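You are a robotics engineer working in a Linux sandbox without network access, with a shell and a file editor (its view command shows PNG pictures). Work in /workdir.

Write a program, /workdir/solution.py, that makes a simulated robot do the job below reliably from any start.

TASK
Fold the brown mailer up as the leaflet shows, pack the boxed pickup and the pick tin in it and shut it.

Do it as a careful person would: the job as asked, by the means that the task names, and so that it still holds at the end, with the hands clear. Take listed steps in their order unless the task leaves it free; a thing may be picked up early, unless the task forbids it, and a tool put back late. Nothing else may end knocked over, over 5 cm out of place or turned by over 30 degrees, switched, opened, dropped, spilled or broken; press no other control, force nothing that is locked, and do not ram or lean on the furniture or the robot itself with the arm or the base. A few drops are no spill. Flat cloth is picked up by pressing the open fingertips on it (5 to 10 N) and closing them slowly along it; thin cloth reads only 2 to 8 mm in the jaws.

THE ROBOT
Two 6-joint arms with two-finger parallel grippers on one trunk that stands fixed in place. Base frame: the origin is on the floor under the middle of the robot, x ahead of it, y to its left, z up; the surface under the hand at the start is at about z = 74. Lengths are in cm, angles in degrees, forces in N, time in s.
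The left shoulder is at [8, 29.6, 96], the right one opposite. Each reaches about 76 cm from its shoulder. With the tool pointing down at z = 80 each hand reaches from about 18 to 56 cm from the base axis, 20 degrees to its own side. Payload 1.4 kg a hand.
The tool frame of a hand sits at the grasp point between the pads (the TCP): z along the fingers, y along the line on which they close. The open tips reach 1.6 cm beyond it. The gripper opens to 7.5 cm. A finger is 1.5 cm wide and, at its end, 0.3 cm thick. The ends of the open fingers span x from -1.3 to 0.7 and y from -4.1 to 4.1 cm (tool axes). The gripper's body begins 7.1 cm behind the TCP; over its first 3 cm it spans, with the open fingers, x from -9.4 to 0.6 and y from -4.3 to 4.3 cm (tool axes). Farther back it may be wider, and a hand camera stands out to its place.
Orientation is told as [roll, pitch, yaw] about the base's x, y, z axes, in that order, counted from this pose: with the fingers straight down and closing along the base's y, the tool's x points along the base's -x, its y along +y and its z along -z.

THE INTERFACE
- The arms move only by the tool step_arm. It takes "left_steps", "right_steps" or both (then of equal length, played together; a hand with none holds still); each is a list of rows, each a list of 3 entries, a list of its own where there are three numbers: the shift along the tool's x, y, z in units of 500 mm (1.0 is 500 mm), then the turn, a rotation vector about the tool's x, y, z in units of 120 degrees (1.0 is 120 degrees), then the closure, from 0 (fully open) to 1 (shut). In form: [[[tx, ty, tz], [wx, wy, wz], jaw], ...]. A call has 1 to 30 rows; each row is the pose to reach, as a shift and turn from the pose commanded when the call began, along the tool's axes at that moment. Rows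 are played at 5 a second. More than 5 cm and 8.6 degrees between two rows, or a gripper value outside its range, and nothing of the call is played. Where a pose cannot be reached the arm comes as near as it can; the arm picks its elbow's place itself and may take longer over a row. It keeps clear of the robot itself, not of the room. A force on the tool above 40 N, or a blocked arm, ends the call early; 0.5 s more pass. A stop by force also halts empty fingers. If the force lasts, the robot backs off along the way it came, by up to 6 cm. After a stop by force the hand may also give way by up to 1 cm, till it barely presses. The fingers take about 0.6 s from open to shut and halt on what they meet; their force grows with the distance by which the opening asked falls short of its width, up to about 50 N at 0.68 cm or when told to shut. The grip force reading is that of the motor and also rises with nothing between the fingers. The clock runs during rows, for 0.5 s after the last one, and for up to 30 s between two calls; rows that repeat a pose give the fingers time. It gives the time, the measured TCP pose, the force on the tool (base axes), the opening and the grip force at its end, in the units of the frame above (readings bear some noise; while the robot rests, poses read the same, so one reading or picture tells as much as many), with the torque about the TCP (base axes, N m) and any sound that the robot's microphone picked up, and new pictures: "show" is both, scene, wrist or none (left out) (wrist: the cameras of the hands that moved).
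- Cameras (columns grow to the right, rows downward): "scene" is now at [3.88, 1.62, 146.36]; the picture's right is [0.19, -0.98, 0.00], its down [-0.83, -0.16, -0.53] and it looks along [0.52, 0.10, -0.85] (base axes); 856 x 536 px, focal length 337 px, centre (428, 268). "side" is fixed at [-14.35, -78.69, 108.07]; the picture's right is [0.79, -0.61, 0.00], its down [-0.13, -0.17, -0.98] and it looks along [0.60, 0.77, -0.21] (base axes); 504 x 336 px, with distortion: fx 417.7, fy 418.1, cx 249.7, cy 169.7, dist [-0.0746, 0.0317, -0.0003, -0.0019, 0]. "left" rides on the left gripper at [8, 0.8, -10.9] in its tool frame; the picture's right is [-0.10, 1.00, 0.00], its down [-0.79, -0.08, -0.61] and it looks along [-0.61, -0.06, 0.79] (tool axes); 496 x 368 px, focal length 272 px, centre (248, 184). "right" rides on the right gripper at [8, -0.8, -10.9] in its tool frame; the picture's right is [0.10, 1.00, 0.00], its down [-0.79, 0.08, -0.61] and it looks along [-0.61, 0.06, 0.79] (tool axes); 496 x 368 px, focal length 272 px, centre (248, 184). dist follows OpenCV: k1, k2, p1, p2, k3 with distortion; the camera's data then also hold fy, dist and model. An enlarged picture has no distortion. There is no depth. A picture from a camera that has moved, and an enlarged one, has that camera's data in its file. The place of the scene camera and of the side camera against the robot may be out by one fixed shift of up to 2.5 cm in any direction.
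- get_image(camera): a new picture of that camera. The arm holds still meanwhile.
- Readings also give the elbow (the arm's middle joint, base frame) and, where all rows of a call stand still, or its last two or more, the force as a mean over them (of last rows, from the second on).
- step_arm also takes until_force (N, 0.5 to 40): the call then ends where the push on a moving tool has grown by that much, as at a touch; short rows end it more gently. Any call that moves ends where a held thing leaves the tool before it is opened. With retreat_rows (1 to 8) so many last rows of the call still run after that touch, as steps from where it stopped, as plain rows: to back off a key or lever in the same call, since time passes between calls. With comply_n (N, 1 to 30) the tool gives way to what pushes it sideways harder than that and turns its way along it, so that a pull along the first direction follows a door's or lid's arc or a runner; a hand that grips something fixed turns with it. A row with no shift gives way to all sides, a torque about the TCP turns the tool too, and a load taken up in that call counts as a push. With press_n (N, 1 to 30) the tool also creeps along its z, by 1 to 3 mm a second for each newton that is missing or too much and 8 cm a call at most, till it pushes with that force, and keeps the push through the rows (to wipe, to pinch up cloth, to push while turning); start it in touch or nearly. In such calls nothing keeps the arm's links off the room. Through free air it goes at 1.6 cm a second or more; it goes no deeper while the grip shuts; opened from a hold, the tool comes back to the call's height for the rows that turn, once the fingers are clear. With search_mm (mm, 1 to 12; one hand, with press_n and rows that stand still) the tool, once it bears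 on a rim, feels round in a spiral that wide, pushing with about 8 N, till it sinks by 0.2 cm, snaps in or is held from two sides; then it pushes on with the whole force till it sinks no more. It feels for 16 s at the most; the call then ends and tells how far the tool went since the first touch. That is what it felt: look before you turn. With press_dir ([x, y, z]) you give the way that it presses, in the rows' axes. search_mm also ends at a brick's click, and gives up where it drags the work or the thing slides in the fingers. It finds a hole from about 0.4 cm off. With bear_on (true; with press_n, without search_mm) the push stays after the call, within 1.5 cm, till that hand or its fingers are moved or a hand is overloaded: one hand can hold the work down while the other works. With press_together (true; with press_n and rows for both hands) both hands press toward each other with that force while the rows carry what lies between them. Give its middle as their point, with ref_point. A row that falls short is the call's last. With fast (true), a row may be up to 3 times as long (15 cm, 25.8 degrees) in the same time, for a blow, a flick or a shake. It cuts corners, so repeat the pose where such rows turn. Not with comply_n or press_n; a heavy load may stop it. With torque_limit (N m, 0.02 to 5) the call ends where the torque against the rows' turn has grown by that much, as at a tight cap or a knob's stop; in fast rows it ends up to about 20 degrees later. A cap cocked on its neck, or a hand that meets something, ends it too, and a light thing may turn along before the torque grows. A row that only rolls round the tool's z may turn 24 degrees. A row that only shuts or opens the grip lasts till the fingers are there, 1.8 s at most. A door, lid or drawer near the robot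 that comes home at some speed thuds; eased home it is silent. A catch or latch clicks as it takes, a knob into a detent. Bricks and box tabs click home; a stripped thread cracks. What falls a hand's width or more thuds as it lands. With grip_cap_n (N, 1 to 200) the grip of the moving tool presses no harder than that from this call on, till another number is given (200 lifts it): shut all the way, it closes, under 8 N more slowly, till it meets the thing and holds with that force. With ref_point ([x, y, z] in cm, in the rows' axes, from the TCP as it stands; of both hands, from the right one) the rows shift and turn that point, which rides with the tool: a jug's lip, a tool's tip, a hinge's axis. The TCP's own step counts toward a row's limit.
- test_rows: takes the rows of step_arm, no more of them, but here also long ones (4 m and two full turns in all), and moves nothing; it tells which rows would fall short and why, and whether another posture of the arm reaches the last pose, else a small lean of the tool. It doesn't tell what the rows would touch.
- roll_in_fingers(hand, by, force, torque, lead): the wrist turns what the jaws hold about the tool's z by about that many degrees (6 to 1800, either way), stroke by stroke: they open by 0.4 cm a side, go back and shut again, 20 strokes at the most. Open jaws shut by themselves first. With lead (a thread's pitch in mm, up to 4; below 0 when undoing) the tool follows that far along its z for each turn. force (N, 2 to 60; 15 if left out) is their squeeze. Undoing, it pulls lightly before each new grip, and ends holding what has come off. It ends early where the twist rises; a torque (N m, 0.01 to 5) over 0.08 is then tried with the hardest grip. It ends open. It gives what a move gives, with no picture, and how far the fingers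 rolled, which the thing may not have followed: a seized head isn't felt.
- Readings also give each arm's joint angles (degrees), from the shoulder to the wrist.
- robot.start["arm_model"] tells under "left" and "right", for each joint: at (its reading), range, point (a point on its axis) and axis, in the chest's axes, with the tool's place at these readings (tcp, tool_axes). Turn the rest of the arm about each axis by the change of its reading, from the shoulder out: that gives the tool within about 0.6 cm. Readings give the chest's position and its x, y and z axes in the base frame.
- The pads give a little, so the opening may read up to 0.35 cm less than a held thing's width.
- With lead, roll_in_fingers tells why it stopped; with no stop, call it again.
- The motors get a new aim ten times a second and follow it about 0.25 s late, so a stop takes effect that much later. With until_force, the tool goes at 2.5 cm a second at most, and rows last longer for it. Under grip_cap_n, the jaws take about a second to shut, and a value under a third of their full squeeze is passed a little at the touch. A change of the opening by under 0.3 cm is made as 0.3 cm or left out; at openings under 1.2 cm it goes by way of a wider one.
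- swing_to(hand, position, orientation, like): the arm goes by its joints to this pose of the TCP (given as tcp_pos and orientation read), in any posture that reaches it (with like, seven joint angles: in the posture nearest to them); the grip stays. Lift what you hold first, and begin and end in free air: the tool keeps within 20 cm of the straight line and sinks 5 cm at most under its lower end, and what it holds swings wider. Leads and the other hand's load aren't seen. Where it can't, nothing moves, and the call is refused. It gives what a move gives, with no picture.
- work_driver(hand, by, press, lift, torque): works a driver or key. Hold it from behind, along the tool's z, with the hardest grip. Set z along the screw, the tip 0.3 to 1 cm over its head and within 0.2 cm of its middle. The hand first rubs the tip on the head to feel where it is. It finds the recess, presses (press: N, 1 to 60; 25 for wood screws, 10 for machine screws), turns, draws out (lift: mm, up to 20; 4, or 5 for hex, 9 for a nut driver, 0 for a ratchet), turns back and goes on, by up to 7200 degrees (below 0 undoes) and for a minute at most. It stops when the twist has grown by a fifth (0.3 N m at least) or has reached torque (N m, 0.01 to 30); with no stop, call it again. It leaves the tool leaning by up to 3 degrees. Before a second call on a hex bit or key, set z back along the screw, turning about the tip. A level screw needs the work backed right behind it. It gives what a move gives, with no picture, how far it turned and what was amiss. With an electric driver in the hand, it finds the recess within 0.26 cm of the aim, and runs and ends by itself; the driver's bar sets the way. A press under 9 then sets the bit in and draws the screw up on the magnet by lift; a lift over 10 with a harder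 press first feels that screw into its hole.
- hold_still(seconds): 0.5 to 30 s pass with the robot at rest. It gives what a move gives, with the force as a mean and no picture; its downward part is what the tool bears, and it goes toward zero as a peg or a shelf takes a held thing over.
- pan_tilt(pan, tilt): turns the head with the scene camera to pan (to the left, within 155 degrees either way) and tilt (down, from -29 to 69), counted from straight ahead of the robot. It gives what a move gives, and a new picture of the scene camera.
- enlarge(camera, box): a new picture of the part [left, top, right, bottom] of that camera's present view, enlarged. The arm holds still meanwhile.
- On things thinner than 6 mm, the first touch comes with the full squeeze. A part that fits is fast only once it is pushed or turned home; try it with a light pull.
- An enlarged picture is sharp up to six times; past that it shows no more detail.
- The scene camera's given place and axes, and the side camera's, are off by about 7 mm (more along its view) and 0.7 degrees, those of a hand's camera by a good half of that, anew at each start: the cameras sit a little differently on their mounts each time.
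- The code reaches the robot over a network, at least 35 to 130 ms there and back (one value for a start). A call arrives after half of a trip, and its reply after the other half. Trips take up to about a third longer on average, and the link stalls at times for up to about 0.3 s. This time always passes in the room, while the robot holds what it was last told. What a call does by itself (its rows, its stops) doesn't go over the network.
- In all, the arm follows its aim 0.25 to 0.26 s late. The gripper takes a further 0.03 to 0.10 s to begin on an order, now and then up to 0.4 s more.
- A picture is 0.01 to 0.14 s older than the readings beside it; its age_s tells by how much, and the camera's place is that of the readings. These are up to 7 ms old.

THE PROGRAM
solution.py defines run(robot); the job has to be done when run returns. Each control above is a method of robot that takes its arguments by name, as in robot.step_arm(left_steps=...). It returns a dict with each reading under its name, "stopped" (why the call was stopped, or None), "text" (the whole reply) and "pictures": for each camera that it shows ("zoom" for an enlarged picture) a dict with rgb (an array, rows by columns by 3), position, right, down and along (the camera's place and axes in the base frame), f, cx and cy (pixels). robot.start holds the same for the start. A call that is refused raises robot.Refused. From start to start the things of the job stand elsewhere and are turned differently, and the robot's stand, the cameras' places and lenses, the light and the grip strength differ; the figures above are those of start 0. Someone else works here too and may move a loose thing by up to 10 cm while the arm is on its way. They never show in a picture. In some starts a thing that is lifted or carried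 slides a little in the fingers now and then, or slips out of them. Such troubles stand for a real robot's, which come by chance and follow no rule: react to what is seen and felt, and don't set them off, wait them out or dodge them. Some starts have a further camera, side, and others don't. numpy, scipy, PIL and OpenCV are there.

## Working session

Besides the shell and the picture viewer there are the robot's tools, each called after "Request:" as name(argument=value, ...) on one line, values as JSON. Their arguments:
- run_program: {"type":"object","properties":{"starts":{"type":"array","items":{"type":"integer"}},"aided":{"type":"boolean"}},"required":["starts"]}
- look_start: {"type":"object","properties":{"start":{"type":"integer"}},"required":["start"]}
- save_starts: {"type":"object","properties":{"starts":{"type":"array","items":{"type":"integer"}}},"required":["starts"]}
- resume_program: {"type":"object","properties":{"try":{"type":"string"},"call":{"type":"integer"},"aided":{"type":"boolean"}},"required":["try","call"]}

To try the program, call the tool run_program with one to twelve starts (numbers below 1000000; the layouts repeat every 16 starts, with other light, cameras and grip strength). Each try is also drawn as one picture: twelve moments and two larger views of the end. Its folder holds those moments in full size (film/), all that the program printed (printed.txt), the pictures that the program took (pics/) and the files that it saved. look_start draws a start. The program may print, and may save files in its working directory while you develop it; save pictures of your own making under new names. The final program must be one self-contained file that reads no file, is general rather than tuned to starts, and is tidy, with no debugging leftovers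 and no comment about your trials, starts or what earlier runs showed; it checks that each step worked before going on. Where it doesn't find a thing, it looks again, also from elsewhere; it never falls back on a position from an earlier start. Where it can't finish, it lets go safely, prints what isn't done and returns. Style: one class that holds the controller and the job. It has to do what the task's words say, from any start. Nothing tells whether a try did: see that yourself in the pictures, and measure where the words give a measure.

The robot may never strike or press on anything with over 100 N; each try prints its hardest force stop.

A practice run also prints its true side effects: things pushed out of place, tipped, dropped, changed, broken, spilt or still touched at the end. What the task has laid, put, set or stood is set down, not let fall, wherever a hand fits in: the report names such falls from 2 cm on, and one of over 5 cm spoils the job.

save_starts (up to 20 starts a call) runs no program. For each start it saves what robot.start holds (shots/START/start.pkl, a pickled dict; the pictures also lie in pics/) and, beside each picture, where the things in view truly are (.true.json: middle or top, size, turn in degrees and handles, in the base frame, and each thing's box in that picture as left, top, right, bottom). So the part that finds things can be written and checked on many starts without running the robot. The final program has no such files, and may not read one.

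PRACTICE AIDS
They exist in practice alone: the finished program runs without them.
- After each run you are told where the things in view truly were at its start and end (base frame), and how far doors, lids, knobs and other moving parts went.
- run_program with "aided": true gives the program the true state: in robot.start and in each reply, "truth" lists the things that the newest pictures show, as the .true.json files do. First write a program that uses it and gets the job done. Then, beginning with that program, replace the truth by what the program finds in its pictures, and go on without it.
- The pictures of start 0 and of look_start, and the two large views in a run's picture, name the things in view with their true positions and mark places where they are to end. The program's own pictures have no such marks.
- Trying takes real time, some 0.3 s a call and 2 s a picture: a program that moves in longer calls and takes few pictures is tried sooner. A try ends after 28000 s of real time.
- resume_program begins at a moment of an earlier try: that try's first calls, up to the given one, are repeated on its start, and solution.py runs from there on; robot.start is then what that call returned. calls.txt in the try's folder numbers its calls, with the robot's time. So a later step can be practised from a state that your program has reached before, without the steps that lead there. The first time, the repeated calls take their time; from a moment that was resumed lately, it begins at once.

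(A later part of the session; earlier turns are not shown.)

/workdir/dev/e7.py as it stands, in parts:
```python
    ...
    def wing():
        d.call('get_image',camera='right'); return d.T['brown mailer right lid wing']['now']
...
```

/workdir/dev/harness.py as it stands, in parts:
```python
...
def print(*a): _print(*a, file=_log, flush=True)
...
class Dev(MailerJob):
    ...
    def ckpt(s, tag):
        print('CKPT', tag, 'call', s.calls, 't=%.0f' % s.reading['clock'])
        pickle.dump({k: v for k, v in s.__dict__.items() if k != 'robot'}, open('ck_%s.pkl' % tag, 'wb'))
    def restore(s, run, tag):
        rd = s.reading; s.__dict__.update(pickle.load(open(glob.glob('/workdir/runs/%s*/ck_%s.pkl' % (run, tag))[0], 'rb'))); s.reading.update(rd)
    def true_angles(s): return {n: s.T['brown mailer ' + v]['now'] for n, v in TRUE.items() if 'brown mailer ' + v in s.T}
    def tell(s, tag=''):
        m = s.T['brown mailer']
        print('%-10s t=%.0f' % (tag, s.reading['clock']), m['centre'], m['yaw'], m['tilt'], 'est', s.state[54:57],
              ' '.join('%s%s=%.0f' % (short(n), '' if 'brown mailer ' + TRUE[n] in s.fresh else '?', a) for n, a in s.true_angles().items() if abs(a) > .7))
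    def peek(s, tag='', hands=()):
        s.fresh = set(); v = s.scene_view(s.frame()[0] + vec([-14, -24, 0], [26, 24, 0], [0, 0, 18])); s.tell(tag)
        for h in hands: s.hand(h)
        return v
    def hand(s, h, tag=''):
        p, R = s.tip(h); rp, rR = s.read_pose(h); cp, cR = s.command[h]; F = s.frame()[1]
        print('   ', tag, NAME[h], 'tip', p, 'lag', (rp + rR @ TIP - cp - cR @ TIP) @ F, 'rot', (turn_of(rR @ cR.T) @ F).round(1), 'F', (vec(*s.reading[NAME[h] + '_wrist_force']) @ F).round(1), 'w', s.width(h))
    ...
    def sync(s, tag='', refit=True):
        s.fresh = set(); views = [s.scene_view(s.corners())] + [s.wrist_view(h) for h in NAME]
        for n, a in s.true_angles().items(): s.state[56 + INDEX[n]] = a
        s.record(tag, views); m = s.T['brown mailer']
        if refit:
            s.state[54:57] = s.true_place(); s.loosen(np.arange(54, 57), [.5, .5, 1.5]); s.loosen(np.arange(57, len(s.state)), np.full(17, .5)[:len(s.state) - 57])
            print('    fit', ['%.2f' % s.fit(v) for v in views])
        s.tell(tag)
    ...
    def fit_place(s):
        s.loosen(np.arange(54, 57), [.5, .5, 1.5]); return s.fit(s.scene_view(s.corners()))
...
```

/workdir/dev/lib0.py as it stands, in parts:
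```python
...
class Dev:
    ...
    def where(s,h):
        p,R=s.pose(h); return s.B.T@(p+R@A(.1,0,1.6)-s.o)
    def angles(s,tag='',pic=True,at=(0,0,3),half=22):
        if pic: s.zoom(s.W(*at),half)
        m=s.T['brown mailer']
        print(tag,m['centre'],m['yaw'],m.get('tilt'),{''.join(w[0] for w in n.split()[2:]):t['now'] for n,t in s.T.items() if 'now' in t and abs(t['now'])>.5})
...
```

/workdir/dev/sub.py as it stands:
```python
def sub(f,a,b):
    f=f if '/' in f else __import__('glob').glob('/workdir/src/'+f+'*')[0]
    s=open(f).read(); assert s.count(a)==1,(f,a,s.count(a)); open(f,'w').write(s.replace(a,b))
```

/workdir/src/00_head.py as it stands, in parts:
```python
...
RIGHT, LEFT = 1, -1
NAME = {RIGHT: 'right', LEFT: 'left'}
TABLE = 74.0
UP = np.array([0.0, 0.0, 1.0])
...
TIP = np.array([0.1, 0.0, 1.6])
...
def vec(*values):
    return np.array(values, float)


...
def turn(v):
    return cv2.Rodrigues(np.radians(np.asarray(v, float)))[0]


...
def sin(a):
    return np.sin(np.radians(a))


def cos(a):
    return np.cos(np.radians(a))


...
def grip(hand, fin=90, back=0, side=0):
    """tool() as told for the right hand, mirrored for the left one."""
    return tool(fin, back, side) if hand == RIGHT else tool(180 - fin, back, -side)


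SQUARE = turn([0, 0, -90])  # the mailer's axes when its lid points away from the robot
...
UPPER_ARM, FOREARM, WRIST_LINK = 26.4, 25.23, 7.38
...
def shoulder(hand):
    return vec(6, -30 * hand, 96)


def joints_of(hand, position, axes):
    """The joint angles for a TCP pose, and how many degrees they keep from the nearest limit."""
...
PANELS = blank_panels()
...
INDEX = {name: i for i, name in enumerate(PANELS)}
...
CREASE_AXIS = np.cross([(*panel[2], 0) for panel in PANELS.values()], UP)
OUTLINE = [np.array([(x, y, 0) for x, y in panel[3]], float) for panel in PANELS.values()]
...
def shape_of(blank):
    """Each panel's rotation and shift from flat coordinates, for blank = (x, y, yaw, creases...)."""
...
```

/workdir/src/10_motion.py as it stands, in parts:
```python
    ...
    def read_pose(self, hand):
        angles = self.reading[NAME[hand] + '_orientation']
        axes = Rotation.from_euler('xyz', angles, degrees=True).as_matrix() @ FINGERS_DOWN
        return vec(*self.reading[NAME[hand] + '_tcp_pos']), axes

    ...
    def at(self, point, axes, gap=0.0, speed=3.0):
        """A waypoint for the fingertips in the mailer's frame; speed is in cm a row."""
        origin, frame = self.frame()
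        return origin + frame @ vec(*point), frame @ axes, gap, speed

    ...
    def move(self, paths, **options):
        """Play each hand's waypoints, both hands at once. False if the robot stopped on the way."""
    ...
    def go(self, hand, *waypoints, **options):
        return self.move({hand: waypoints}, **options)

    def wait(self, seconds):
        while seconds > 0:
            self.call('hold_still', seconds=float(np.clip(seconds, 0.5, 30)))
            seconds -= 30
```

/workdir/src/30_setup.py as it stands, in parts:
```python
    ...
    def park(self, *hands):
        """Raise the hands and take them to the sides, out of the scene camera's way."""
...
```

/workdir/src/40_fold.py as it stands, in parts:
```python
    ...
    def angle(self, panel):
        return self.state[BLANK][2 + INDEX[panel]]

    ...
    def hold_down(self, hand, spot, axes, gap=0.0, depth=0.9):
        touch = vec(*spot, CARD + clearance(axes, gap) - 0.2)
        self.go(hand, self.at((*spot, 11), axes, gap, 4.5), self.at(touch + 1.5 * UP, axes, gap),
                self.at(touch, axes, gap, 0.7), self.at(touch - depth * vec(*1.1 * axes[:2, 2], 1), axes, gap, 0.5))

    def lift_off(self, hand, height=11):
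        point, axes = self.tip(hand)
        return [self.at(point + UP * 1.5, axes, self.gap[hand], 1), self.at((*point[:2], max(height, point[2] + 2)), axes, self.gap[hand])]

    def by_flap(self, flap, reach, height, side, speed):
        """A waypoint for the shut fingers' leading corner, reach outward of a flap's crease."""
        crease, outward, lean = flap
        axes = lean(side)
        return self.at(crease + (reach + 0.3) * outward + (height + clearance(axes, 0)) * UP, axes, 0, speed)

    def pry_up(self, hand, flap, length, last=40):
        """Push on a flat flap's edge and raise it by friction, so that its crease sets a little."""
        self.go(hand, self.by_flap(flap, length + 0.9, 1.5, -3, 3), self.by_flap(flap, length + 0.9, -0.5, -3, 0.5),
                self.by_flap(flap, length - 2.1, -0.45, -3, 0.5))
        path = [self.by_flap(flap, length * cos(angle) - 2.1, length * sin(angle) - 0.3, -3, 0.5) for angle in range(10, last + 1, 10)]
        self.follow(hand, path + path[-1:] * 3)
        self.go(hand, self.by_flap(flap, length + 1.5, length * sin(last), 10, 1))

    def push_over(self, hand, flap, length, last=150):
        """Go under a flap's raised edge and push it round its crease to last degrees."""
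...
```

```bash
cd /workdir
cat > dev/geo.py <<'EOF'
exec(open('/workdir/src/00_head.py').read())
from scipy.spatial import cKDTree
np.set_printoptions(precision=1, suppress=True, linewidth=170)
def short(n): return n if isinstance(n, str) else 'RL'[n[1] < 0] + ''.join(w[0] for w in n[0].split())
def hand_points(hand, gap):
    """tool-frame points (from the TIP) with radii and part names"""
    P=[]
    for h in np.arange(0,8.8,.5):
        lo=np.interp(h,(0,1,3,5,6.5,8.7),(-.5,-1.4,-3.5,-6.5,-10,-9.4)); t=np.interp(h,(0,7.5),(.3,2.3))
        for x in np.linspace(lo,.7,int((.7-lo)/.6)+2):
            for s in (1,-1):
                for y in (gap/2,min(gap/2+t,4.3)): P.append((x-.1,s*y,-h,0,0 if h<1.6 else 1))
    for h in (8.7,9.7,10.7,11.7):
        for x in np.linspace(-9.4,.6,11):
            for y in np.linspace(-4.3,4.3,9): P.append((x,y,-h,0,2))
    for h in np.arange(13,19,1.5): P.append((-4.34,0,-h,3.6,3))
    for s in np.linspace(0,1,6): P.append((-1+9*s,-.8*hand*s,-15+2.5*s,.6,4))
    P.append((8,-.8*hand,-12.5,2.1,4))
    return np.array(P)
PART=['tip','finger','body','wrist','camera','arm']
def world(hand, place, point, axes, gap):
    o,F=vec(place[0],place[1],TABLE),turn([0,0,place[2]]); tip=o+F@point; A=F@axes
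    H=hand_points(hand,gap); pts=tip+H[:,:3]@A.T; q,slack=joints_of(hand,tip-A@TIP,A)
    d=vec(cos(q[0]),sin(q[0]),0); L=lambda a:d*sin(a)+UP*cos(a)
    e=shoulder(hand)+2*d+UPPER_ARM*L(q[1]); w=e+FOREARM*L(q[2]); w2=w+WRIST_LINK*L(q[3])
    arm=np.vstack([np.linspace(e,w,9),np.linspace(w,w2,3)])
    return np.vstack([pts,arm]),np.r_[H[:,3],[3.3]*12],np.r_[H[:,4],[5]*12].astype(int),q,slack
def blank_of(place, angles):
    b=np.r_[place,np.zeros(len(PANELS)-1)]
    for n,a in angles.items(): b[2+INDEX[n]]=a
    return b
def place_of(panel, angles):
    t,s=shape_of(blank_of((0,0,0),angles)); return t[INDEX[panel]],s[INDEX[panel]]-TABLE*UP
def riding(panel,point,axes,angles):
    t,s=place_of(panel,angles); return t@point+s,t@axes
def panel_dist(i,shape,pts):
    l=(pts-shape[1][i])@shape[0][i]; c=OUTLINE[i][:,:2]; a=np.roll(c,-1,0)-c
    rel=l[:,None,:2]-c; cr=a[:,0]*rel[...,1]-a[:,1]*rel[...,0]; ins=(cr>0).all(1)|(cr<0).all(1)
    t=np.clip((rel*a).sum(2)/(a*a).sum(1),0,1); dd=np.linalg.norm(rel-t[...,None]*a,axis=2).min(1)
    return np.hypot(np.where(ins,0,dd),l[:,2])-.15
def check(place, angles, hands, skip=(), lim=1.5):
    """hands: {hand:(point,axes,gap)}; returns list of (clearance, what) under lim"""
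    out=[]; shape=shape_of(blank_of(place,angles)); W={h:world(h,place,*v) for h,v in hands.items()}
    for h,(p,r,part,q,slack) in W.items():
        n='RL'[h<0]
        out.append((slack/5,n+':ik%s'%q.round().astype(int)))
        m=part>1; d=p[m,2]-TABLE-r[m]; out.append((d.min()-.5,n+':table/'+PART[part[m][d.argmin()]]))
        e=np.maximum(np.c_[p[:,0]-15,np.abs(p[:,1])-39,p[:,2]-90],0); d=np.linalg.norm(e,axis=1)-r; out.append((d.min(),n+':deck/'+PART[part[d.argmin()]]))
        for i,name in enumerate(PANELS):
            if (h,name) in skip: m=part>1
            else: m=part>=0
            if abs(shape[0][i][2,2]-1)<1e-3 and shape[1][i][2]<TABLE+.2: continue
            d=panel_dist(i,shape,p[m])-r[m]; out.append((d.min(),n+':'+short(name)+'/'+PART[part[m][d.argmin()]]))
    if len(W)==2:
        a,b=W[RIGHT],W[LEFT]; d=np.linalg.norm(a[0][:,None]-b[0],axis=2)-a[1][:,None]-b[1]; i,j=np.unravel_index(d.argmin(),d.shape)
        out.append((d.min()-1,'hands:'+PART[a[2][i]]+'/'+PART[b[2][j]]))
    return sorted(o for o in out if o[0]<lim)
def show(o): return ' '.join('%s=%.1f'%(w,c) for c,w in o)
EOF
cat > dev/g1.py <<'EOF'
exec(open('/workdir/dev/geo.py').read())
import itertools
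h=RIGHT; W=('wing',h)
res=[]
for x,phi,back,top,Y in itertools.product((29,31,33),(45,60,75,90),(0,10,20),(45,60),(17.5,)):
    R=turn(-CREASE_AXIS[INDEX[W]]*90)@grip(h,90,back,0); P=vec(8.2+2.6,Y,0); worst=[]
    for wall,ab in ((0,0),(30,28),(60,top),(100,top),(145,top)):
        a={W:phi if wall else 90,('wing',-h):95,'back':wall,'lid':ab-wall}
        o=check((x,0,-90),a,{h:(*riding(W,P,R,a),0)},skip=[(h,W)],lim=99); worst.append((o[0][0],wall,o[0][1]))
    res.append((min(worst),x,phi,back,top))
for r in sorted(res,reverse=True)[:14]: print('%.1f'%r[0][0],*r[0][1:],r[1:])
print()
for r in sorted(res,reverse=True):
    if r[2]>=75 and r[0][0]>-1: print('%.1f'%r[0][0],*r[0][1:],r[1:])
EOF
python3 dev/g1.py
```

```text
2.4 145 R:lid/tip (31, 45, 0, 45)
2.4 145 R:lid/tip (31, 60, 0, 45)
2.3 145 R:lid/tip (33, 90, 10, 45)
2.3 145 R:lid/tip (33, 75, 10, 45)
2.2 145 R:lid/tip (33, 90, 20, 45)
2.2 145 R:ik[ 48  11 161 117  30  26] (33, 75, 20, 45)
2.1 145 R:ik[ 31   6 157 119  -2  22] (33, 60, 10, 45)
2.0 145 R:ik[ 18  18 169 115 -28  20] (33, 45, 10, 45)
2.0 145 R:ik[ 20   4 155 125 -29  16] (29, 45, 0, 45)
1.6 145 R:deck/camera (31, 75, 0, 45)
1.4 145 R:ik[ 34   3 157 119   0  24] (31, 60, 10, 45)
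1.4 145 R:deck/wrist (33, 90, 10, 60)
1.4 145 R:ik[ 53  15 169 113  35  22] (33, 75, 10, 60)
1.3 145 R:deck/camera (31, 75, 20, 45)

2.3 145 R:lid/tip (33, 90, 10, 45)
2.3 145 R:lid/tip (33, 75, 10, 45)
2.2 145 R:lid/tip (33, 90, 20, 45)
2.2 145 R:ik[ 48  11 161 117  30  26] (33, 75, 20, 45)
1.6 145 R:deck/camera (31, 75, 0, 45)
1.4 145 R:deck/wrist (33, 90, 10, 60)
1.4 145 R:ik[ 53  15 169 113  35  22] (33, 75, 10, 60)
1.3 145 R:deck/camera (31, 75, 20, 45)
1.2 145 R:deck/camera (31, 75, 10, 45)
1.1 145 R:deck/camera (31, 90, 0, 45)
0.8 145 R:deck/camera (31, 90, 20, 45)
0.7 145 R:deck/camera (31, 90, 10, 45)
0.2 145 R:deck/camera (31, 75, 10, 60)
-0.1 145 R:deck/camera (31, 75, 0, 60)
-0.4 145 R:deck/camera (31, 90, 10, 60)
-0.4 145 R:deck/camera (29, 75, 0, 45)
-0.7 145 R:deck/camera (31, 90, 0, 60)
-0.7 145 R:deck/camera (29, 75, 20, 45)
-0.8 145 R:deck/camera (29, 75, 10, 45)
-0.9 145 R:deck/camera (29, 90, 0, 45)
```

```bash
cd /workdir; cat dev/tops.py; cat dev/util.py | head -40; ls /tmp/*.png
```

```text
import sys; sys.path.insert(0,'dev')
from util import *
ims=[]
for s in range(16):
    p=loadpic(f'shots/{s}/pics/000_scene.png'); T=truth(s)
    im=np.ascontiguousarray(rect(p,[0,0,74],[0,-1,0],[1,0,0],(-70,70),(0,95),.35))
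    px=lambda x,y:(int((70-y)/.35),int((95-x)/.35))
    for x in (15,56): cv2.line(im,px(x,70),px(x,-70),(0,255,255),1)
    for y in (30,-30): cv2.circle(im,px(6,y),int(52/.35),(0,160,0),1)
    for n,t in T.items():
        if n in('boxed pickup','pick tin','brown mailer') or 'leaf' in n: cv2.circle(im,px(*t['centre'][:2]),3,(255,0,255),-1)
    cv2.putText(im,str(s),(5,20),0,.7,(0,255,0),2); ims.append(im)
    print(s,{n:(t['centre'],t['yaw']) for n,t in T.items() if n.count(' ')<2 or 'leaf' in n})
Image.fromarray(np.vstack([np.hstack(ims[i*4:i*4+4]) for i in range(4)])).save('/tmp/a.png')
import json,pickle,glob,numpy as np,cv2
from PIL import Image
def loadpic(f):
    p=json.load(open(f[:-4]+'.json')); p={k:(np.array(v) if isinstance(v,list) else v) for k,v in p.items()}
    p['rgb']=np.array(Image.open(f).convert('RGB')); return p
def truth(s):
    T={}
    for f in glob.glob(f'/workdir/shots/{s}/pics/*.true.json'):
        for t in json.load(open(f))['things']: T[t['name']]=t
    return T
def proj(p,X):
    d=np.asarray(X,float)-p['position']; z=d@p['along']
    return np.stack([p['cx']+p['f']*(d@p['right'])/z,p['cy']+p['f']*(d@p['down'])/z],-1)
def rect(p,o,ex,ey,xr,yr,res):
    xs=np.arange(xr[0],xr[1],res); ys=np.arange(yr[1],yr[0],-res)
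    X,Y=np.meshgrid(xs,ys); P=np.array(o)+X[...,None]*np.array(ex)+Y[...,None]*np.array(ey)
    uv=proj(p,P).astype(np.float32)
    return cv2.remap(p['rgb'],uv[...,0]-.5,uv[...,1]-.5,cv2.INTER_CUBIC)
/tmp/a.png
/tmp/b.png
/tmp/m0.png
/tmp/m1.png
```

```bash
cd /workdir; python3 dev/tops.py | sed "s/'brown mailer'/M/; s/'boxed pickup'/P/; s/'pick tin'/T/" | cut -c1-150
```

```text
0 {M: ([43.5, 11.0, 74.1], -123.0), P: ([33.7, 43.6, 75.3], 75.0), T: ([49.4, -27.7, 74.8], 23.0)}
1 {M: ([40.9, 5.4, 74.1], 106.0), P: ([60.8, 30.8, 75.3], 137.0), T: ([42.8, -31.2, 74.8], 137.0)}
2 {M: ([35.8, 3.0, 74.1], -119.0), P: ([45.0, 36.7, 75.3], -80.0), T: ([34.5, -25.9, 74.8], -159.0)}
3 {M: ([41.4, -0.9, 74.1], 144.0), P: ([34.7, 31.3, 75.3], 119.0), T: ([52.1, -25.8, 74.8], -124.0)}
4 {M: ([35.8, -19.8, 74.1], 153.0), P: ([36.8, 29.0, 75.3], 112.0), T: ([49.5, -46.8, 74.8], -29.0)}
5 {M: ([45.9, -4.2, 74.1], -112.0), P: ([37.8, 30.5, 75.3], 118.0), T: ([44.9, -31.8, 74.8], 54.0)}
6 {M: ([34.3, -7.1, 74.1], -124.0), P: ([59.0, 22.6, 75.3], -107.0), T: ([31.5, -38.5, 74.8], -53.0)}
7 {M: ([26.5, -15.5, 74.1], -92.0), P: ([43.0, 15.1, 75.3], 26.0), T: ([44.8, -45.2, 74.8], -157.0)}
8 {M: ([35.0, 3.6, 74.1], -77.0), P: ([48.4, 48.4, 75.3], -43.0), T: ([40.9, -35.8, 74.8], 62.0)}
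9 {M: ([43.8, 13.9, 74.1], -109.0), P: ([43.9, 52.4, 75.3], 163.0), T: ([44.2, -19.2, 74.8], 30.0)}
10 {M: ([31.0, -3.4, 74.1], -96.0), P: ([51.4, 21.4, 75.3], 15.0), T: ([37.5, -33.5, 74.8], -140.0)}
11 {M: ([34.3, 0.5, 74.1], -111.0), P: ([41.8, 38.5, 75.3], 90.0), T: ([38.2, -36.5, 74.8], -82.0)}
12 {M: ([28.5, 4.7, 74.1], -85.0), P: ([36.3, 35.6, 75.3], -163.0), T: ([29.1, -40.1, 74.8], -50.0)}
13 {M: ([35.2, -3.3, 74.1], -79.0), P: ([46.8, 24.4, 75.3], -12.0), T: ([36.5, -35.6, 74.8], 139.0)}
14 {M: ([41.6, 1.7, 74.1], -106.0), P: ([41.5, 41.3, 75.3], 51.0), T: ([48.2, -34.8, 74.8], 138.0)}
15 {M: ([36.2, -11.0, 74.1], 11.0), P: ([54.3, 31.9, 75.3], -128.0), T: ([38.4, -35.0, 74.8], 35.0)}
```

View /tmp/a.png

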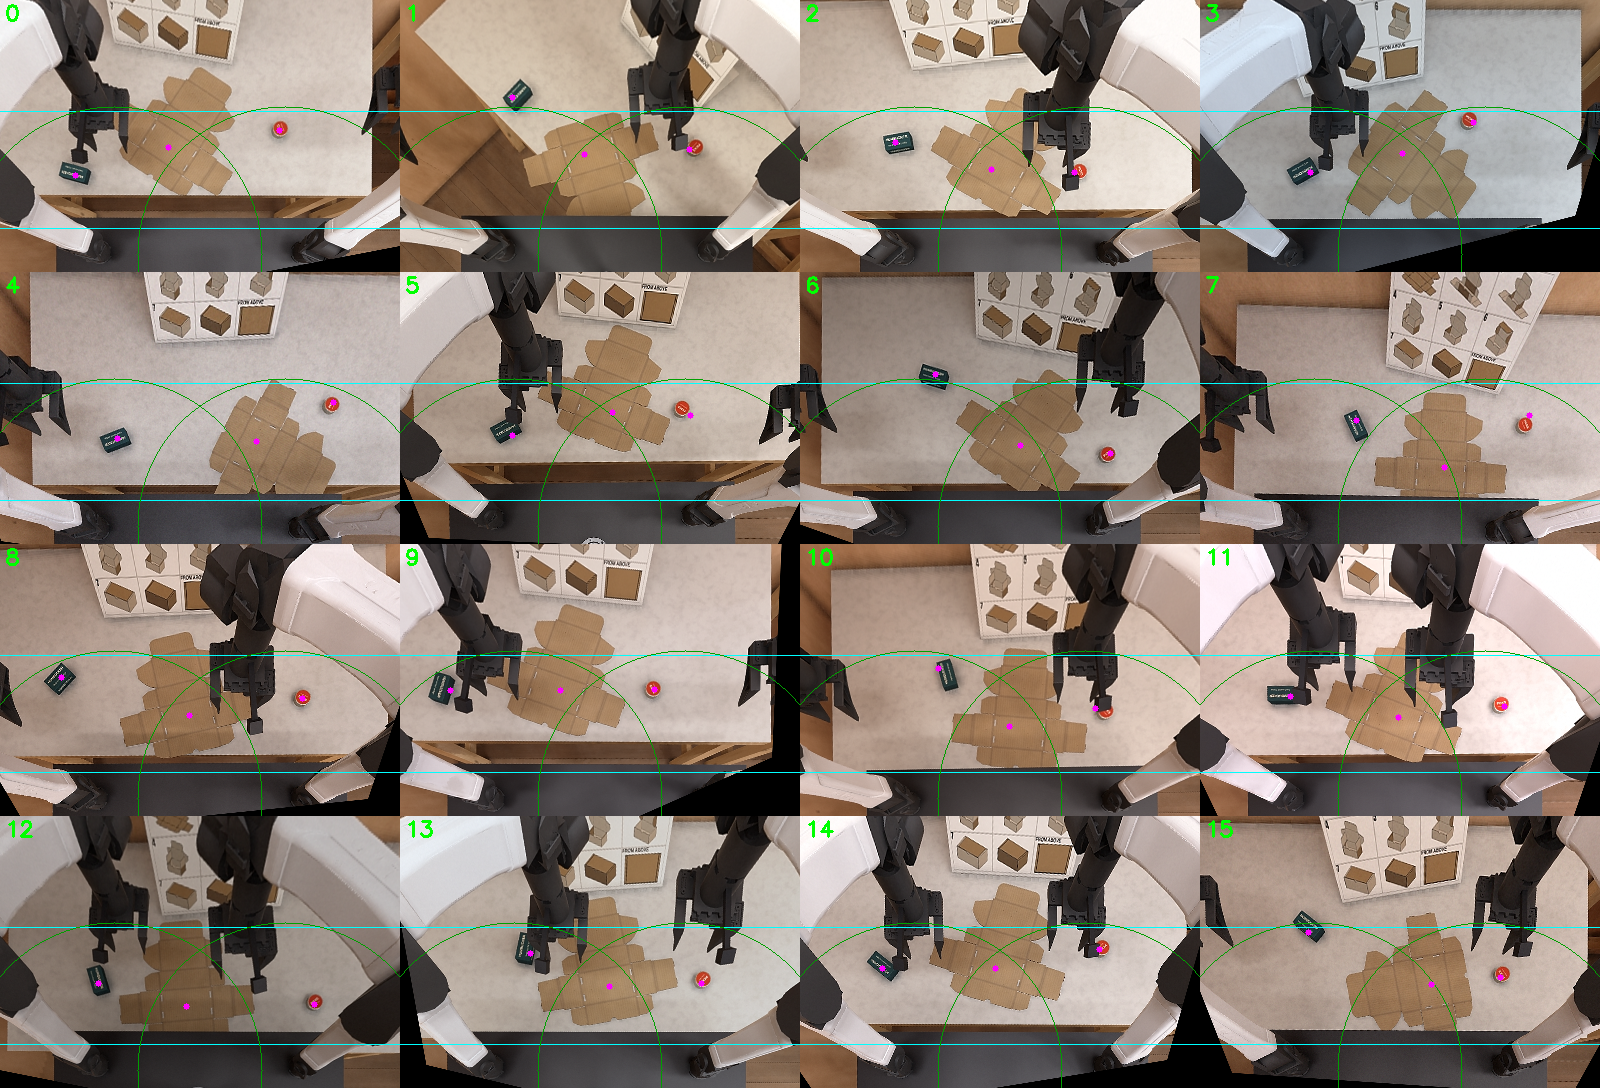

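```bash
cd /workdir; cat > dev/g1.py <<'EOF'
exec(open('/workdir/dev/geo.py').read())
import itertools
h=RIGHT; W=('wing',h)
for x in (28,30):
  res=[]
  for y,yaw,phi,back,top in itertools.product((0,5),(-90,-78),(50,60,70),(-5,5,15),(40,50)):
    R=turn(-CREASE_AXIS[INDEX[W]]*90)@grip(h,90,back,0); P=vec(8.2+2.6,17.5,0); worst=[]
    for wall,ab in ((0,0),(60,top),(145,top)):
        a={W:phi if wall else 90,('wing',-h):95,'back':wall,'lid':ab-wall}
        o=check((x,y,yaw),a,{h:(*riding(W,P,R,a),0)},skip=[(h,W)],lim=99); worst.append((o[0][0],wall,o[0][1]))
    res.append((min(worst),x,y,yaw,phi,back,top))
  for r in sorted(res,reverse=True)[:5]+[r for r in sorted(res,reverse=True) if r[2]==0 and r[3]==-90][:4]: print('%.1f'%r[0][0],*r[0][1:],r[1:])
res=[]
R=turn(-CREASE_AXIS[INDEX[W]]*90)@grip(h,90,5,0); P=vec(8.2+2.6,17.5,0)
a={W:60,('wing',-h):95,'back':142,'lid':45-142}
for X,Y,fin,back,side in itertools.product((0,2),(0,1.5),(180,200,220),(20,30,40),(-10,-25,-35)):
    o=check((29,0,-90),a,{h:(*riding(W,P,R,a),0),-h:(vec(X,Y,.4),grip(-h,fin,back,side),0)},skip=[(h,W)],lim=99); o=[k for k in o if k[1][0]!='R']
    res.append((o[0],X,Y,fin,back,side,show(o[1:3])))
for r in sorted(res,reverse=True)[:6]+[r for r in sorted(res,reverse=True) if r[2]>1][:6]: print('%.1f'%r[0][0],r[0][1],r[1:])
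EOF
python3 dev/g1.py
```

```text
2.4 145 R:lid/tip (28, 0, -78, 60, 5, 40)
2.4 145 R:lid/tip (28, 0, -78, 50, 5, 40)
2.4 145 R:deck/camera (28, 0, -78, 70, 5, 40)
2.3 145 R:lid/tip (28, 5, -78, 60, 15, 40)
2.3 145 R:lid/tip (28, 5, -78, 50, 15, 40)
2.0 145 R:deck/camera (28, 0, -90, 50, -5, 40)
1.0 145 R:deck/camera (28, 0, -90, 50, 5, 40)
0.9 145 R:deck/camera (28, 0, -90, 60, -5, 40)
0.8 145 R:deck/camera (28, 0, -90, 50, -5, 50)
2.4 145 R:lid/tip (30, 0, -78, 50, 5, 50)
2.4 60 R:lid/tip (30, 0, -78, 70, 5, 40)
2.4 145 R:lid/tip (30, 0, -78, 60, 5, 40)
2.4 145 R:lid/tip (30, 0, -78, 70, 5, 50)
2.4 145 R:lid/tip (30, 0, -78, 50, 5, 40)
2.3 145 R:ik[ 23   4 153 125 -22  21] (30, 0, -90, 50, 5, 40)
2.0 145 R:deck/camera (30, 0, -90, 60, 5, 40)
1.3 145 R:deck/camera (30, 0, -90, 70, 5, 40)
1.1 145 R:ik[ 36   4 159 118   2  27] (30, 0, -90, 60, 15, 40)
0.4 L:back/finger (2, 0, 180, 20, -25, 'L:lid/finger=0.4 L:Lw/camera=0.6')
0.4 L:back/finger (0, 0, 180, 20, -25, 'L:lid/finger=0.4 L:Lw/camera=2.2')
0.4 L:back/finger (2, 0, 200, 20, -35, 'L:lid/finger=0.4 L:Lw/camera=0.4')
0.4 L:back/finger (0, 0, 200, 20, -35, 'L:lid/finger=0.4 L:deck/arm=1.0')
0.2 L:back/finger (2, 0, 180, 30, -25, 'L:lid/finger=0.2 L:Lw/camera=1.2')
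0.2 L:back/finger (0, 0, 180, 30, -25, 'L:lid/finger=0.2 L:Lw/body=1.2')
-0.1 L:lid/finger (2, 1.5, 200, 30, -35, 'L:back/finger=-0.1 L:Lw/camera=0.2')
-0.1 L:lid/finger (0, 1.5, 200, 30, -35, 'L:back/finger=-0.1 L:Lw/body=0.1')
-0.1 L:lid/finger (2, 1.5, 180, 30, -35, 'L:back/finger=-0.1 L:Lbe/camera=1.1')
-0.1 L:lid/finger (0, 1.5, 180, 30, -35, 'L:back/finger=-0.1 L:deck/arm=1.0')
-0.1 L:back/finger (0, 1.5, 180, 40, -35, 'L:lid/finger=-0.1 L:Lbe/camera=-0.1')
-0.1 L:back/finger (0, 1.5, 180, 20, -25, 'L:lid/finger=-0.1 L:Lw/camera=1.5')
```

```bash
cd /workdir; python3 - <<'EOF'
import sys; sys.path.insert(0,'dev')
from sub import sub
sub('40',"def pry_up(self, hand, flap, length, last=40):","def pry_up(self, hand, flap, length, bite=3.2, last=40):")
sub('40',"length - 2.1, -0.45","length - bite, -0.45")
sub('40',"length * cos(angle) - 2.1,","length * cos(angle) - bite,")
EOF
cat > dev/e8.py <<'EOF'
def run(robot):
    d=Dev(robot); d.restore('015','slid')
    for h in (LEFT,RIGHT):
        d.hold_down(-h,(-3*h,18),grip(-h,90,15,35),depth=1.9); d.fit_place()
        flap=(vec(8.2*h,19,0),vec(h,0,0),lambda sd:grip(h,90,15,sd))
        d.go(h,d.by_flap(flap,7,9,0,4.5))
        for bite in (3.2,3.8,3.8):
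            d.pry_up(h,flap,5.85,bite); d.peek('pried'); d.fit_place()
            if d.true_angles()['wing',h]>7: break
        path=d.push_over(h,flap,5.85,150)
        for t in ((0,10,20,30,60) if h==LEFT else (20,)):
            d.wait(t); d.go(h,*path[-2:-11:-1]); d.peek('rest+%d'%t)
            if t<60 and h==LEFT: d.go(h,*path[-10:])
        d.go(h,d.by_flap(flap,6,5,30,2))
        d.move({k:d.lift_off(k) for k in NAME}); d.park(); d.sync('wing')
    d.ckpt('wings')
    h=RIGHT; W=('wing',h)
    d.hold_down(-h,(1*h,-.5),grip(-h,180,20,-25),depth=2.0); d.hand(-h,'hold'); d.sync('held')
    phi=d.angle(W); R=turn(-CREASE_AXIS[INDEX[W]]*90)@grip(h,90,5,0); P=vec(h*(8.2+2.6),17.8,0)
    def on(out,gap,sp,a={}): return d.at(*d.riding(W,P-R[:,2]*out,R,a),gap,sp)
    d.go(h,on(7,3.5,4.5),on(0,3.5,1.5)); d.go(h,on(0,0,1),grip_cap_n=30); d.wait(.5); d.peek('pinched',(h,))
    def st(wall,ab): return {W:np.interp(wall,(30,120),(phi,60)),'back':wall,'lid':ab-wall}
    for wall,ab in ((15,15),(30,30),(45,42),(60,45),(80,45),(100,45),(120,45),(135,45),(148,45)):
        d.go(h,on(0,0,1,st(wall,ab))); d.peek('W%d'%wall,(h,-h) if wall in (30,80,148) else ())
    d.wait(30); d.peek('dwelt')
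    d.go(h,*[on(0,0,1,{W:60+20*s,'back':145-70*s,'lid':-100+55*s}) for s in np.linspace(0,1,8)[1:]]); d.peek('back',(h,-h))
    a={W:80,'back':75,'lid':-45}
    d.go(h,on(0,4,1,a)); d.go(h,on(7,4,2,a)); d.peek('free')
    d.move({k:d.lift_off(k) for k in NAME}); d.park(); d.sync('W'); d.ckpt('W')
EOF
dev/mk e8
```

```text
(no output)
```

Request:
resume_program(try="015_start13", call=44, aided=true)

```text
start 13: the program ran to its end; ended at 358 s after 100 calls; force stops 0; side effects: none; picture: runs/020_start13/film.png
truly, at the start (base frame, cm): brown mailer middle [35.2, -3.3, 74.1], turned -79.0 degrees; boxed pickup middle [46.8, 24.4, 75.3], turned -12.0 degrees; brown mailer inside top [35.6, -3.2, 74.3], turned -79.0 degrees; pick tin middle [36.5, -35.6, 74.8], turned 139.0 degrees; brown mailer left outer wall middle [32.9, 9.3, 74.1], turned to -0.0 degrees (shut 90.0, open 0.0); brown mailer left wall top middle [32.2, 13.0, 74.1], turned to 0.0 degrees (shut 90.0, open 0.0); brown mailer left front ear middle [24.3, 6.4, 74.1], turned to -0.0 degrees (shut 90.0, open 0.0); brown mailer left inner wall middle [31.5, 16.6, 74.1], turned to 0.0 degrees (shut 90.0, open 0.0); brown mailer left back ear middle [41.9, 9.6, 74.1], turned to 0.0 degrees (shut 90.0, open 0.0); brown mailer front wall middle [26.3, -5.0, 74.1], turned to 0.0 degrees (shut 90.0, open 0.0); brown mailer back wall middle [44.2, -1.6, 74.1], turned to -0.0 degrees (shut 90.0, open 0.0); brown mailer right wall top middle [38.3, -19.6, 74.1], turned to 0.0 degrees (shut 90.0, open 0.0); brown mailer right inner wall middle [38.9, -23.3, 74.1], turned to 0.0 degrees (shut 90.0, open 0.0); brown mailer right front ear middle [28.5, -16.3, 74.1], turned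 to -0.0 degrees (shut 90.0, open 0.0); brown mailer right outer wall middle [37.6, -15.9, 74.1], turned to -0.0 degrees (shut 90.0, open 0.0); brown mailer left lid wing middle [51.0, 10.6, 74.1], turned to 0.0 degrees (shut 90.0, open 0.0)
truly, at the end (base frame, cm): brown mailer middle [31.2, 1.7, 74.2], turned -80.0 degrees; boxed pickup middle [46.8, 24.4, 75.3], turned -12.0 degrees; brown mailer inside top [31.6, 1.8, 74.3], turned -80.0 degrees; pick tin middle [36.5, -35.6, 74.8], turned 139.0 degrees; brown mailer left inner wall middle [27.8, 21.7, 74.2], turned to -0.0 degrees (shut 90.0, open 0.0); brown mailer right inner wall middle [34.7, -18.3, 74.2], turned to 0.0 degrees (shut 90.0, open 0.0); brown mailer left wall top middle [28.4, 18.1, 74.2], turned to -0.0 degrees (shut 90.0, open 0.0); brown mailer right wall top middle [34.1, -14.6, 74.2], turned to 0.0 degrees (shut 90.0, open 0.0); brown mailer left outer wall middle [29.1, 14.3, 74.2], turned to 0.0 degrees (shut 90.0, open 0.0); brown mailer left back ear middle [38.1, 14.6, 74.2], turned to 0.1 degrees (shut 90.0, open 0.0); brown mailer right outer wall middle [33.4, -10.9, 74.2], turned to 0.0 degrees (shut 90.0, open 0.0); brown mailer right front ear middle [24.4, -11.2, 74.2], turned to 0.0 degrees (shut 90.0, open 0.0); brown mailer left front ear middle [20.5, 11.5, 74.2], turned to 0.0 degrees (shut 90.0, open 0.0); brown mailer left lid wing middle [47.6, 13.0, 76.7], turned to 86.7 degrees (shut 90.0, open 0.0); brown mailer right back ear middle [42.0, -8.1, 74.2], turned to 0.0 degrees (shut 90.0, open 0.0); brown mailer back wall middle [40.2, 3.3, 74.2], turned to -0.0 degrees (shut 90.0, open 0.0)
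truly, parts that move: brown mailer left outer wall turns from 90 (shut) to 0 (open) degrees: -0 at the start, -0 to -0 on the way, 0 at the end; brown mailer left wall top turns from 90 (shut) to 0 (open) degrees: 0 at the start, 0 to 0 on the way, -0 at the end; brown mailer left front ear turns from 90 (shut) to 0 (open) degrees: -0 at the start, -0 to -0 on the way, 0 at the end; brown mailer left inner wall turns from 90 (shut) to 0 (open) degrees: 0 at the start, 0 to 0 on the way, -0 at the end; brown mailer left back ear turns from 90 (shut) to 0 (open) degrees: 0 at the start, 0 to 0.1 on the way, 0.1 at the end; brown mailer front wall turns from 90 (shut) to 0 (open) degrees: 0 at the start, 0 to 0 on the way, 0 at the end; brown mailer back wall turns from 90 (shut) to 0 (open) degrees: -0 at the start, -0 to -0 on the way, -0 at the end; brown mailer right wall top turns from 90 (shut) to 0 (open) degrees: 0 at the start, 0 to 0 on the way, 0 at the end
```

```bash
cd /workdir; sed -i "s/m\['tilt'\], 'est', s.state\[54:57\],/m['tilt'],/" dev/harness.py; dev/l | sed 's/est \[[^]]*\]//'; tail -3 runs/$(ls runs | tail -1)/printed.txt
```

```text
== runs/020_start13
pried      t=63 [29.4, -0.7, 74.2] -86.0 0  Lw=14
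rest+0     t=71 [29.4, -0.7, 74.2] -86.0 0  Lw=73
rest+10    t=87 [29.4, -0.7, 74.2] -86.0 0  Lw=87
rest+20    t=113 [29.4, -0.7, 74.2] -86.0 0  Lw=87
rest+30    t=148 [29.4, -0.7, 74.2] -86.0 0  Lw=87
rest+60    t=214 [29.4, -0.7, 74.2] -86.0 0  Lw=87
    fit ['0.73', '0.97', '0.96']
wing       t=220 [29.3, -0.8, 74.2] -86.0 0  Lw=87
pried      t=237 [30.0, 2.4, 74.2] -80.0 0  Lw=132
pried      t=247 [30.0, 2.4, 74.2] -80.0 0  Lw=131
pried      t=257 [30.0, 2.4, 74.2] -80.0 0  Lw=120
rest+20    t=286 [30.0, 2.5, 74.2] -80.0 0  Lw=120
    fit ['0.75', '0.93', '0.98']
wing       t=292 [30.0, 2.3, 74.2] -81.0 0  Lw=87
CKPT wings call 106 t=292
    hold left tip [1.37 0.33 0.19] lag [1.13 1.73 1.75] rot [ 5.2 -2.1  0.8] F [-4.5 -8.9 27.4] w 0.0
    fit ['0.70', '0.95', '0.58']
held       t=297 [31.0, 1.8, 74.1] -80.0 0  Lw?=87
IK 110 right slack -97 [  4. 112. 112. 278. -89. -98.]
SHORT 111 right hand o(row 8: joint 4 at its end (1 is at the shoulder); short by 0.9 cm and 2.0 degrees)
IK 111 right slack -23 [  3. 104. 104. 204. -85. -24.]
SHORT 112 right hand o(row 8: joint 4 at its end (1 is at the shoulder); short by 0.7 cm and 1.0 degrees)
pinched    t=303 [31.1, 1.8, 74.1] -80.0 0  Lw?=87
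     right tip [16.84 15.72  2.51] lag [-0.   -0.   -0.02] rot [-0.1  0.1  0. ] F [2.7 4.4 8.8] w 1.6
IK 114 right slack -5 [  1.  97. 104. 202. -82. -26.]
STOP 115 stopped in row 3 (right hand): the arm was blocked; the commanded pose is now the measured one
W15        t=304 [31.2, 1.7, 74.2] -80.0 0  Lw?=87
IK 116 right slack -26 [  7.  96. 136.  35. -88. 115.]
SHORT 117 right hand o(row 5: joint 5 at its end (1 is at the shoulder); short by 0.9 cm and 5.0 degrees)
W30        t=306 [31.2, 1.7, 74.1] -80.0 0  Lw?=87
     right tip [12.62 16.04  4.7 ] lag [-0.  0.  0.] rot [0. 0. 0.] F [ 0.8  3.6 -2.2] w 0.0
     left tip [ 1.15 -0.22  0.7 ] lag [1.42 2.08 2.06] rot [ 6.3 -2.8  0.9] F [-1.  -0.7  2.6] w 0.0
W45        t=308 [31.2, 1.7, 74.1] -80.0 0  Lw?=87
W60        t=310 [31.2, 1.7, 74.1] -80.0 0  Lw?=87
W80        t=311 [31.2, 1.7, 74.1] -80.0 0  Lw?=87
     right tip [10.26  9.74 11.14] lag [-0.11  0.22 -0.57] rot [ 3.1 -0.7  0.1] F [-0.6  2.5 -1.8] w 0.0
     left tip [ 1.16 -0.21  0.7 ] lag [1.44 2.09 2.06] rot [ 6.3 -2.8  0.9] F [-0.6 -0.6  2.7] w 0.0
W100       t=312 [31.2, 1.7, 74.1] -80.0 0  Lw?=87
W120       t=314 [31.2, 1.7, 74.1] -80.0 0  Lw?=87
W135       t=315 [31.2, 1.7, 74.1] -80.0 0  Lw?=87
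W148       t=316 [31.2, 1.7, 74.1] -80.0 0  Lw?=87
     right tip [9.4  2.04 8.12] lag [-0.11  0.16 -1.06] rot [ 2.9 -1.   0.4] F [0.9 0.8 2.4] w 0.0
     left tip [ 1.16 -0.21  0.7 ] lag [1.44 2.09 2.06] rot [ 6.3 -2.8  0.9] F [-0.8  0.   2.2] w 0.0
dwelt      t=346 [31.2, 1.7, 74.1] -80.0 0  Lw?=87
back       t=350 [31.2, 1.7, 74.1] -80.0 0  Lw?=87
     right tip [ 8.52 10.82 11.27] lag [-0.14  0.17 -0.44] rot [ 3.2 -0.7  0.6] F [ 1.3 -2.7  0.1] w 0.0
     left tip [ 1.17 -0.2   0.69] lag [1.44 2.1  2.05] rot [ 6.3 -2.8  0.9] F [ 0.6 -0.6  4. ] w 0.0
free       t=352 [31.2, 1.7, 74.1] -80.0 0  Lw?=87
    fit ['0.80', '0.92', '0.97']
W          t=358 [31.2, 1.7, 74.2] -80.0 0  Lw=87
CKPT W call 144 t=358
```

```bash
cd /workdir
python3 - <<'EOF'
import sys; sys.path.insert(0,'dev')
from sub import sub
sub('10',"""                for hand in rows:
                    self.command[hand] = self.read_pose(hand)""","""                for hand in NAME if reply['stopped'] else rows:
                    self.command[hand] = self.read_pose(hand)""")
EOF
cat > dev/g1.py <<'EOF'
exec(open('/workdir/dev/geo.py').read())
import itertools
h=RIGHT
for x,yaw in ((28,-90),(33,-90),(35,-90)):
  for X,back,side in ((-3,15,35),(0,15,25),(-1,20,25),(0,25,25),(0,25,35)):
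    o=check((x,0,yaw),{('wing',-h):90,('wing',h):150},{-h:(vec(X,18.5,.5),grip(-h,90,back,side),0),h:(vec(4.5,18.5,2.4),grip(h,90,20,35),0)},skip=[(h,('wing',h))],lim=3)
    print(x,X,back,side,show(o))
  for back in (10,15,20,25): print('  pry',back,[int(joints_of(h,vec(x+18.5,-X,74)-SQUARE@grip(h,90,back,-3)@TIP,SQUARE@grip(h,90,back,-3))[1]) for X in (15,10)])
EOF
python3 dev/g1.py
cat > dev/e9.py <<'EOF'
def run(robot):
    d=Dev(robot); d.restore('015','slid'); D=[]
    for h in NAME:
        for spot,R in (((0,18),grip(h,90,20,25)),((0,0),grip(h,180,20,-25)),((6*h,0),grip(h,90,0,0)),((12*h,2),grip(h,130,30,20))):
            d.go(h,d.at((*spot,9),R,0,4.5),d.at((*spot,1),R,0))
            for off in ((0,0,-.5),(0,0,-1.2),(.7,0,-1.2),(-.7,0,-1.2),(0,.7,-1.2),(0,-.7,-1.2),(0,0,-1.6),(0,0,1)):
                d.go(h,d.at(vec(*spot,.4)+off-(vec(*R[:2,2],0)*-off[2] if off[2]<0 else 0),R,0,.5)); d.wait(.6)
                D.append((h,d.command[h],d.read_pose(h),d.reading[NAME[h]+'_wrist_force'],d.reading[NAME[h]+'_ft_torque']))
            d.go(h,d.at((*spot,9),R,0,4.5))
        d.park()
    pickle.dump(D,open('D.pkl','wb'))
EOF
dev/mk e9
```

```text
28 -3 15 35 L:Lw/finger=-0.1
28 0 15 25 L:Lw/body=0.7
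28 -1 20 25 L:Lw/body=0.6
28 0 25 25 L:Lw/body=0.8 L:Rw/finger=3.0
28 0 25 35 L:Lw/body=0.0
  pry 10 [51, 46]
  pry 15 [59, 55]
  pry 20 [68, 63]
  pry 25 [67, 71]
33 -3 15 35 L:Lw/finger=-0.1
33 0 15 25 L:Lw/body=0.7
33 -1 20 25 L:Lw/body=0.6
33 0 25 25 L:Lw/body=0.8 L:Rw/finger=3.0
33 0 25 35 L:Lw/body=0.0
  pry 10 [39, 29]
  pry 15 [49, 40]
  pry 20 [58, 50]
  pry 25 [66, 58]
35 -3 15 35 L:Lw/finger=-0.1
35 0 15 25 L:Lw/body=0.7
35 -1 20 25 L:Lw/body=0.6
35 0 25 25 L:Lw/body=0.8 L:Rw/finger=3.0
35 0 25 35 L:Lw/body=0.0
  pry 10 [29, 15]
  pry 15 [41, 30]
  pry 20 [51, 42]
  pry 25 [59, 51]
```

Request:
resume_program(try="015_start13", call=44, aided=true)

```text
start 13: the program ran to its end; ended at 234 s after 146 calls; force stops 0; side effects: none; picture: runs/021_start13/film.png
truly, at the start (base frame, cm): brown mailer middle [35.2, -3.3, 74.1], turned -79.0 degrees; boxed pickup middle [46.8, 24.4, 75.3], turned -12.0 degrees; brown mailer inside top [35.6, -3.2, 74.3], turned -79.0 degrees; pick tin middle [36.5, -35.6, 74.8], turned 139.0 degrees; brown mailer left outer wall middle [32.9, 9.3, 74.1], turned to -0.0 degrees (shut 90.0, open 0.0); brown mailer left wall top middle [32.2, 13.0, 74.1], turned to 0.0 degrees (shut 90.0, open 0.0); brown mailer left front ear middle [24.3, 6.4, 74.1], turned to -0.0 degrees (shut 90.0, open 0.0); brown mailer left inner wall middle [31.5, 16.6, 74.1], turned to 0.0 degrees (shut 90.0, open 0.0); brown mailer left back ear middle [41.9, 9.6, 74.1], turned to 0.0 degrees (shut 90.0, open 0.0); brown mailer front wall middle [26.3, -5.0, 74.1], turned to 0.0 degrees (shut 90.0, open 0.0); brown mailer back wall middle [44.2, -1.6, 74.1], turned to -0.0 degrees (shut 90.0, open 0.0); brown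 mailer right wall top middle [38.3, -19.6, 74.1], turned to 0.0 degrees (shut 90.0, open 0.0); brown mailer right inner wall middle [38.9, -23.3, 74.1], turned to 0.0 degrees (shut 90.0, open 0.0); brown mailer right front ear middle [28.5, -16.3, 74.1], turned to -0.0 degrees (shut 90.0, open 0.0); brown mailer right outer wall middle [37.6, -15.9, 74.1], turned to -0.0 degrees (shut 90.0, open 0.0); brown mailer left lid wing middle [51.0, 10.6, 74.1], turned to 0.0 degrees (shut 90.0, open 0.0)
truly, at the end (base frame, cm): brown mailer middle [31.9, -0.4, 74.2], turned -86.0 degrees; boxed pickup middle [46.8, 24.4, 75.3], turned -12.0 degrees; brown mailer inside top [32.3, -0.4, 74.3], turned -86.0 degrees; pick tin middle [36.5, -35.6, 74.8], turned 139.0 degrees; brown mailer right inner wall middle [33.4, -20.7, 74.2], turned to -0.0 degrees (shut 90.0, open 0.0); brown mailer left inner wall middle [30.5, 19.8, 74.2], turned to -0.0 degrees (shut 90.0, open 0.0); brown mailer right wall top middle [33.1, -17.0, 74.2], turned to 0.3 degrees (shut 90.0, open 0.0); brown mailer left wall top middle [30.8, 16.1, 74.2], turned to 0.2 degrees (shut 90.0, open 0.0); brown mailer right outer wall middle [32.8, -13.2, 74.2], turned to -0.0 degrees (shut 90.0, open 0.0); brown mailer left outer wall middle [31.0, 12.3, 74.2], turned to -0.0 degrees (shut 90.0, open 0.0); brown mailer right front ear middle [23.8, -12.5, 74.2], turned to 0.0 degrees (shut 90.0, open 0.0); brown mailer left back ear middle [40.1, 11.7, 74.2], turned to 0.0 degrees (shut 90.0, open 0.0); brown mailer left front ear middle [22.2, 10.4, 74.2], turned to 0.0 degrees (shut 90.0, open 0.0); brown mailer right back ear middle [41.7, -11.3, 74.2], turned to 0.0 degrees (shut 90.0, open 0.0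); brown mailer left lid wing middle [49.2, 11.6, 74.2], turned to 0.0 degrees (shut 90.0, open 0.0); brown mailer right lid wing middle [50.7, -9.9, 74.2], turned to 0.0 degrees (shut 90.0, open 0.0)
truly, parts that move: brown mailer left outer wall turns from 90 (shut) to 0 (open) degrees: -0 at the start, -0 to -0 on the way, -0 at the end; brown mailer left wall top turns from 90 (shut) to 0 (open) degrees: 0 at the start, 0 to 0.2 on the way, 0.2 at the end; brown mailer left front ear turns from 90 (shut) to 0 (open) degrees: -0 at the start, -0 to -0 on the way, 0 at the end; brown mailer left inner wall turns from 90 (shut) to 0 (open) degrees: 0 at the start, 0 to 0 on the way, -0 at the end; brown mailer left back ear turns from 90 (shut) to 0 (open) degrees: 0 at the start, 0 to 0 on the way, 0 at the end; brown mailer front wall turns from 90 (shut) to 0 (open) degrees: 0 at the start, 0 to 0 on the way, 0 at the end; brown mailer back wall turns from 90 (shut) to 0 (open) degrees: -0 at the start, -0 to -0 on the way, -0 at the end; brown mailer right wall top turns from 90 (shut) to 0 (open) degrees: 0 at the start, 0 to 0.4 on the way, 0.3 at the end
```

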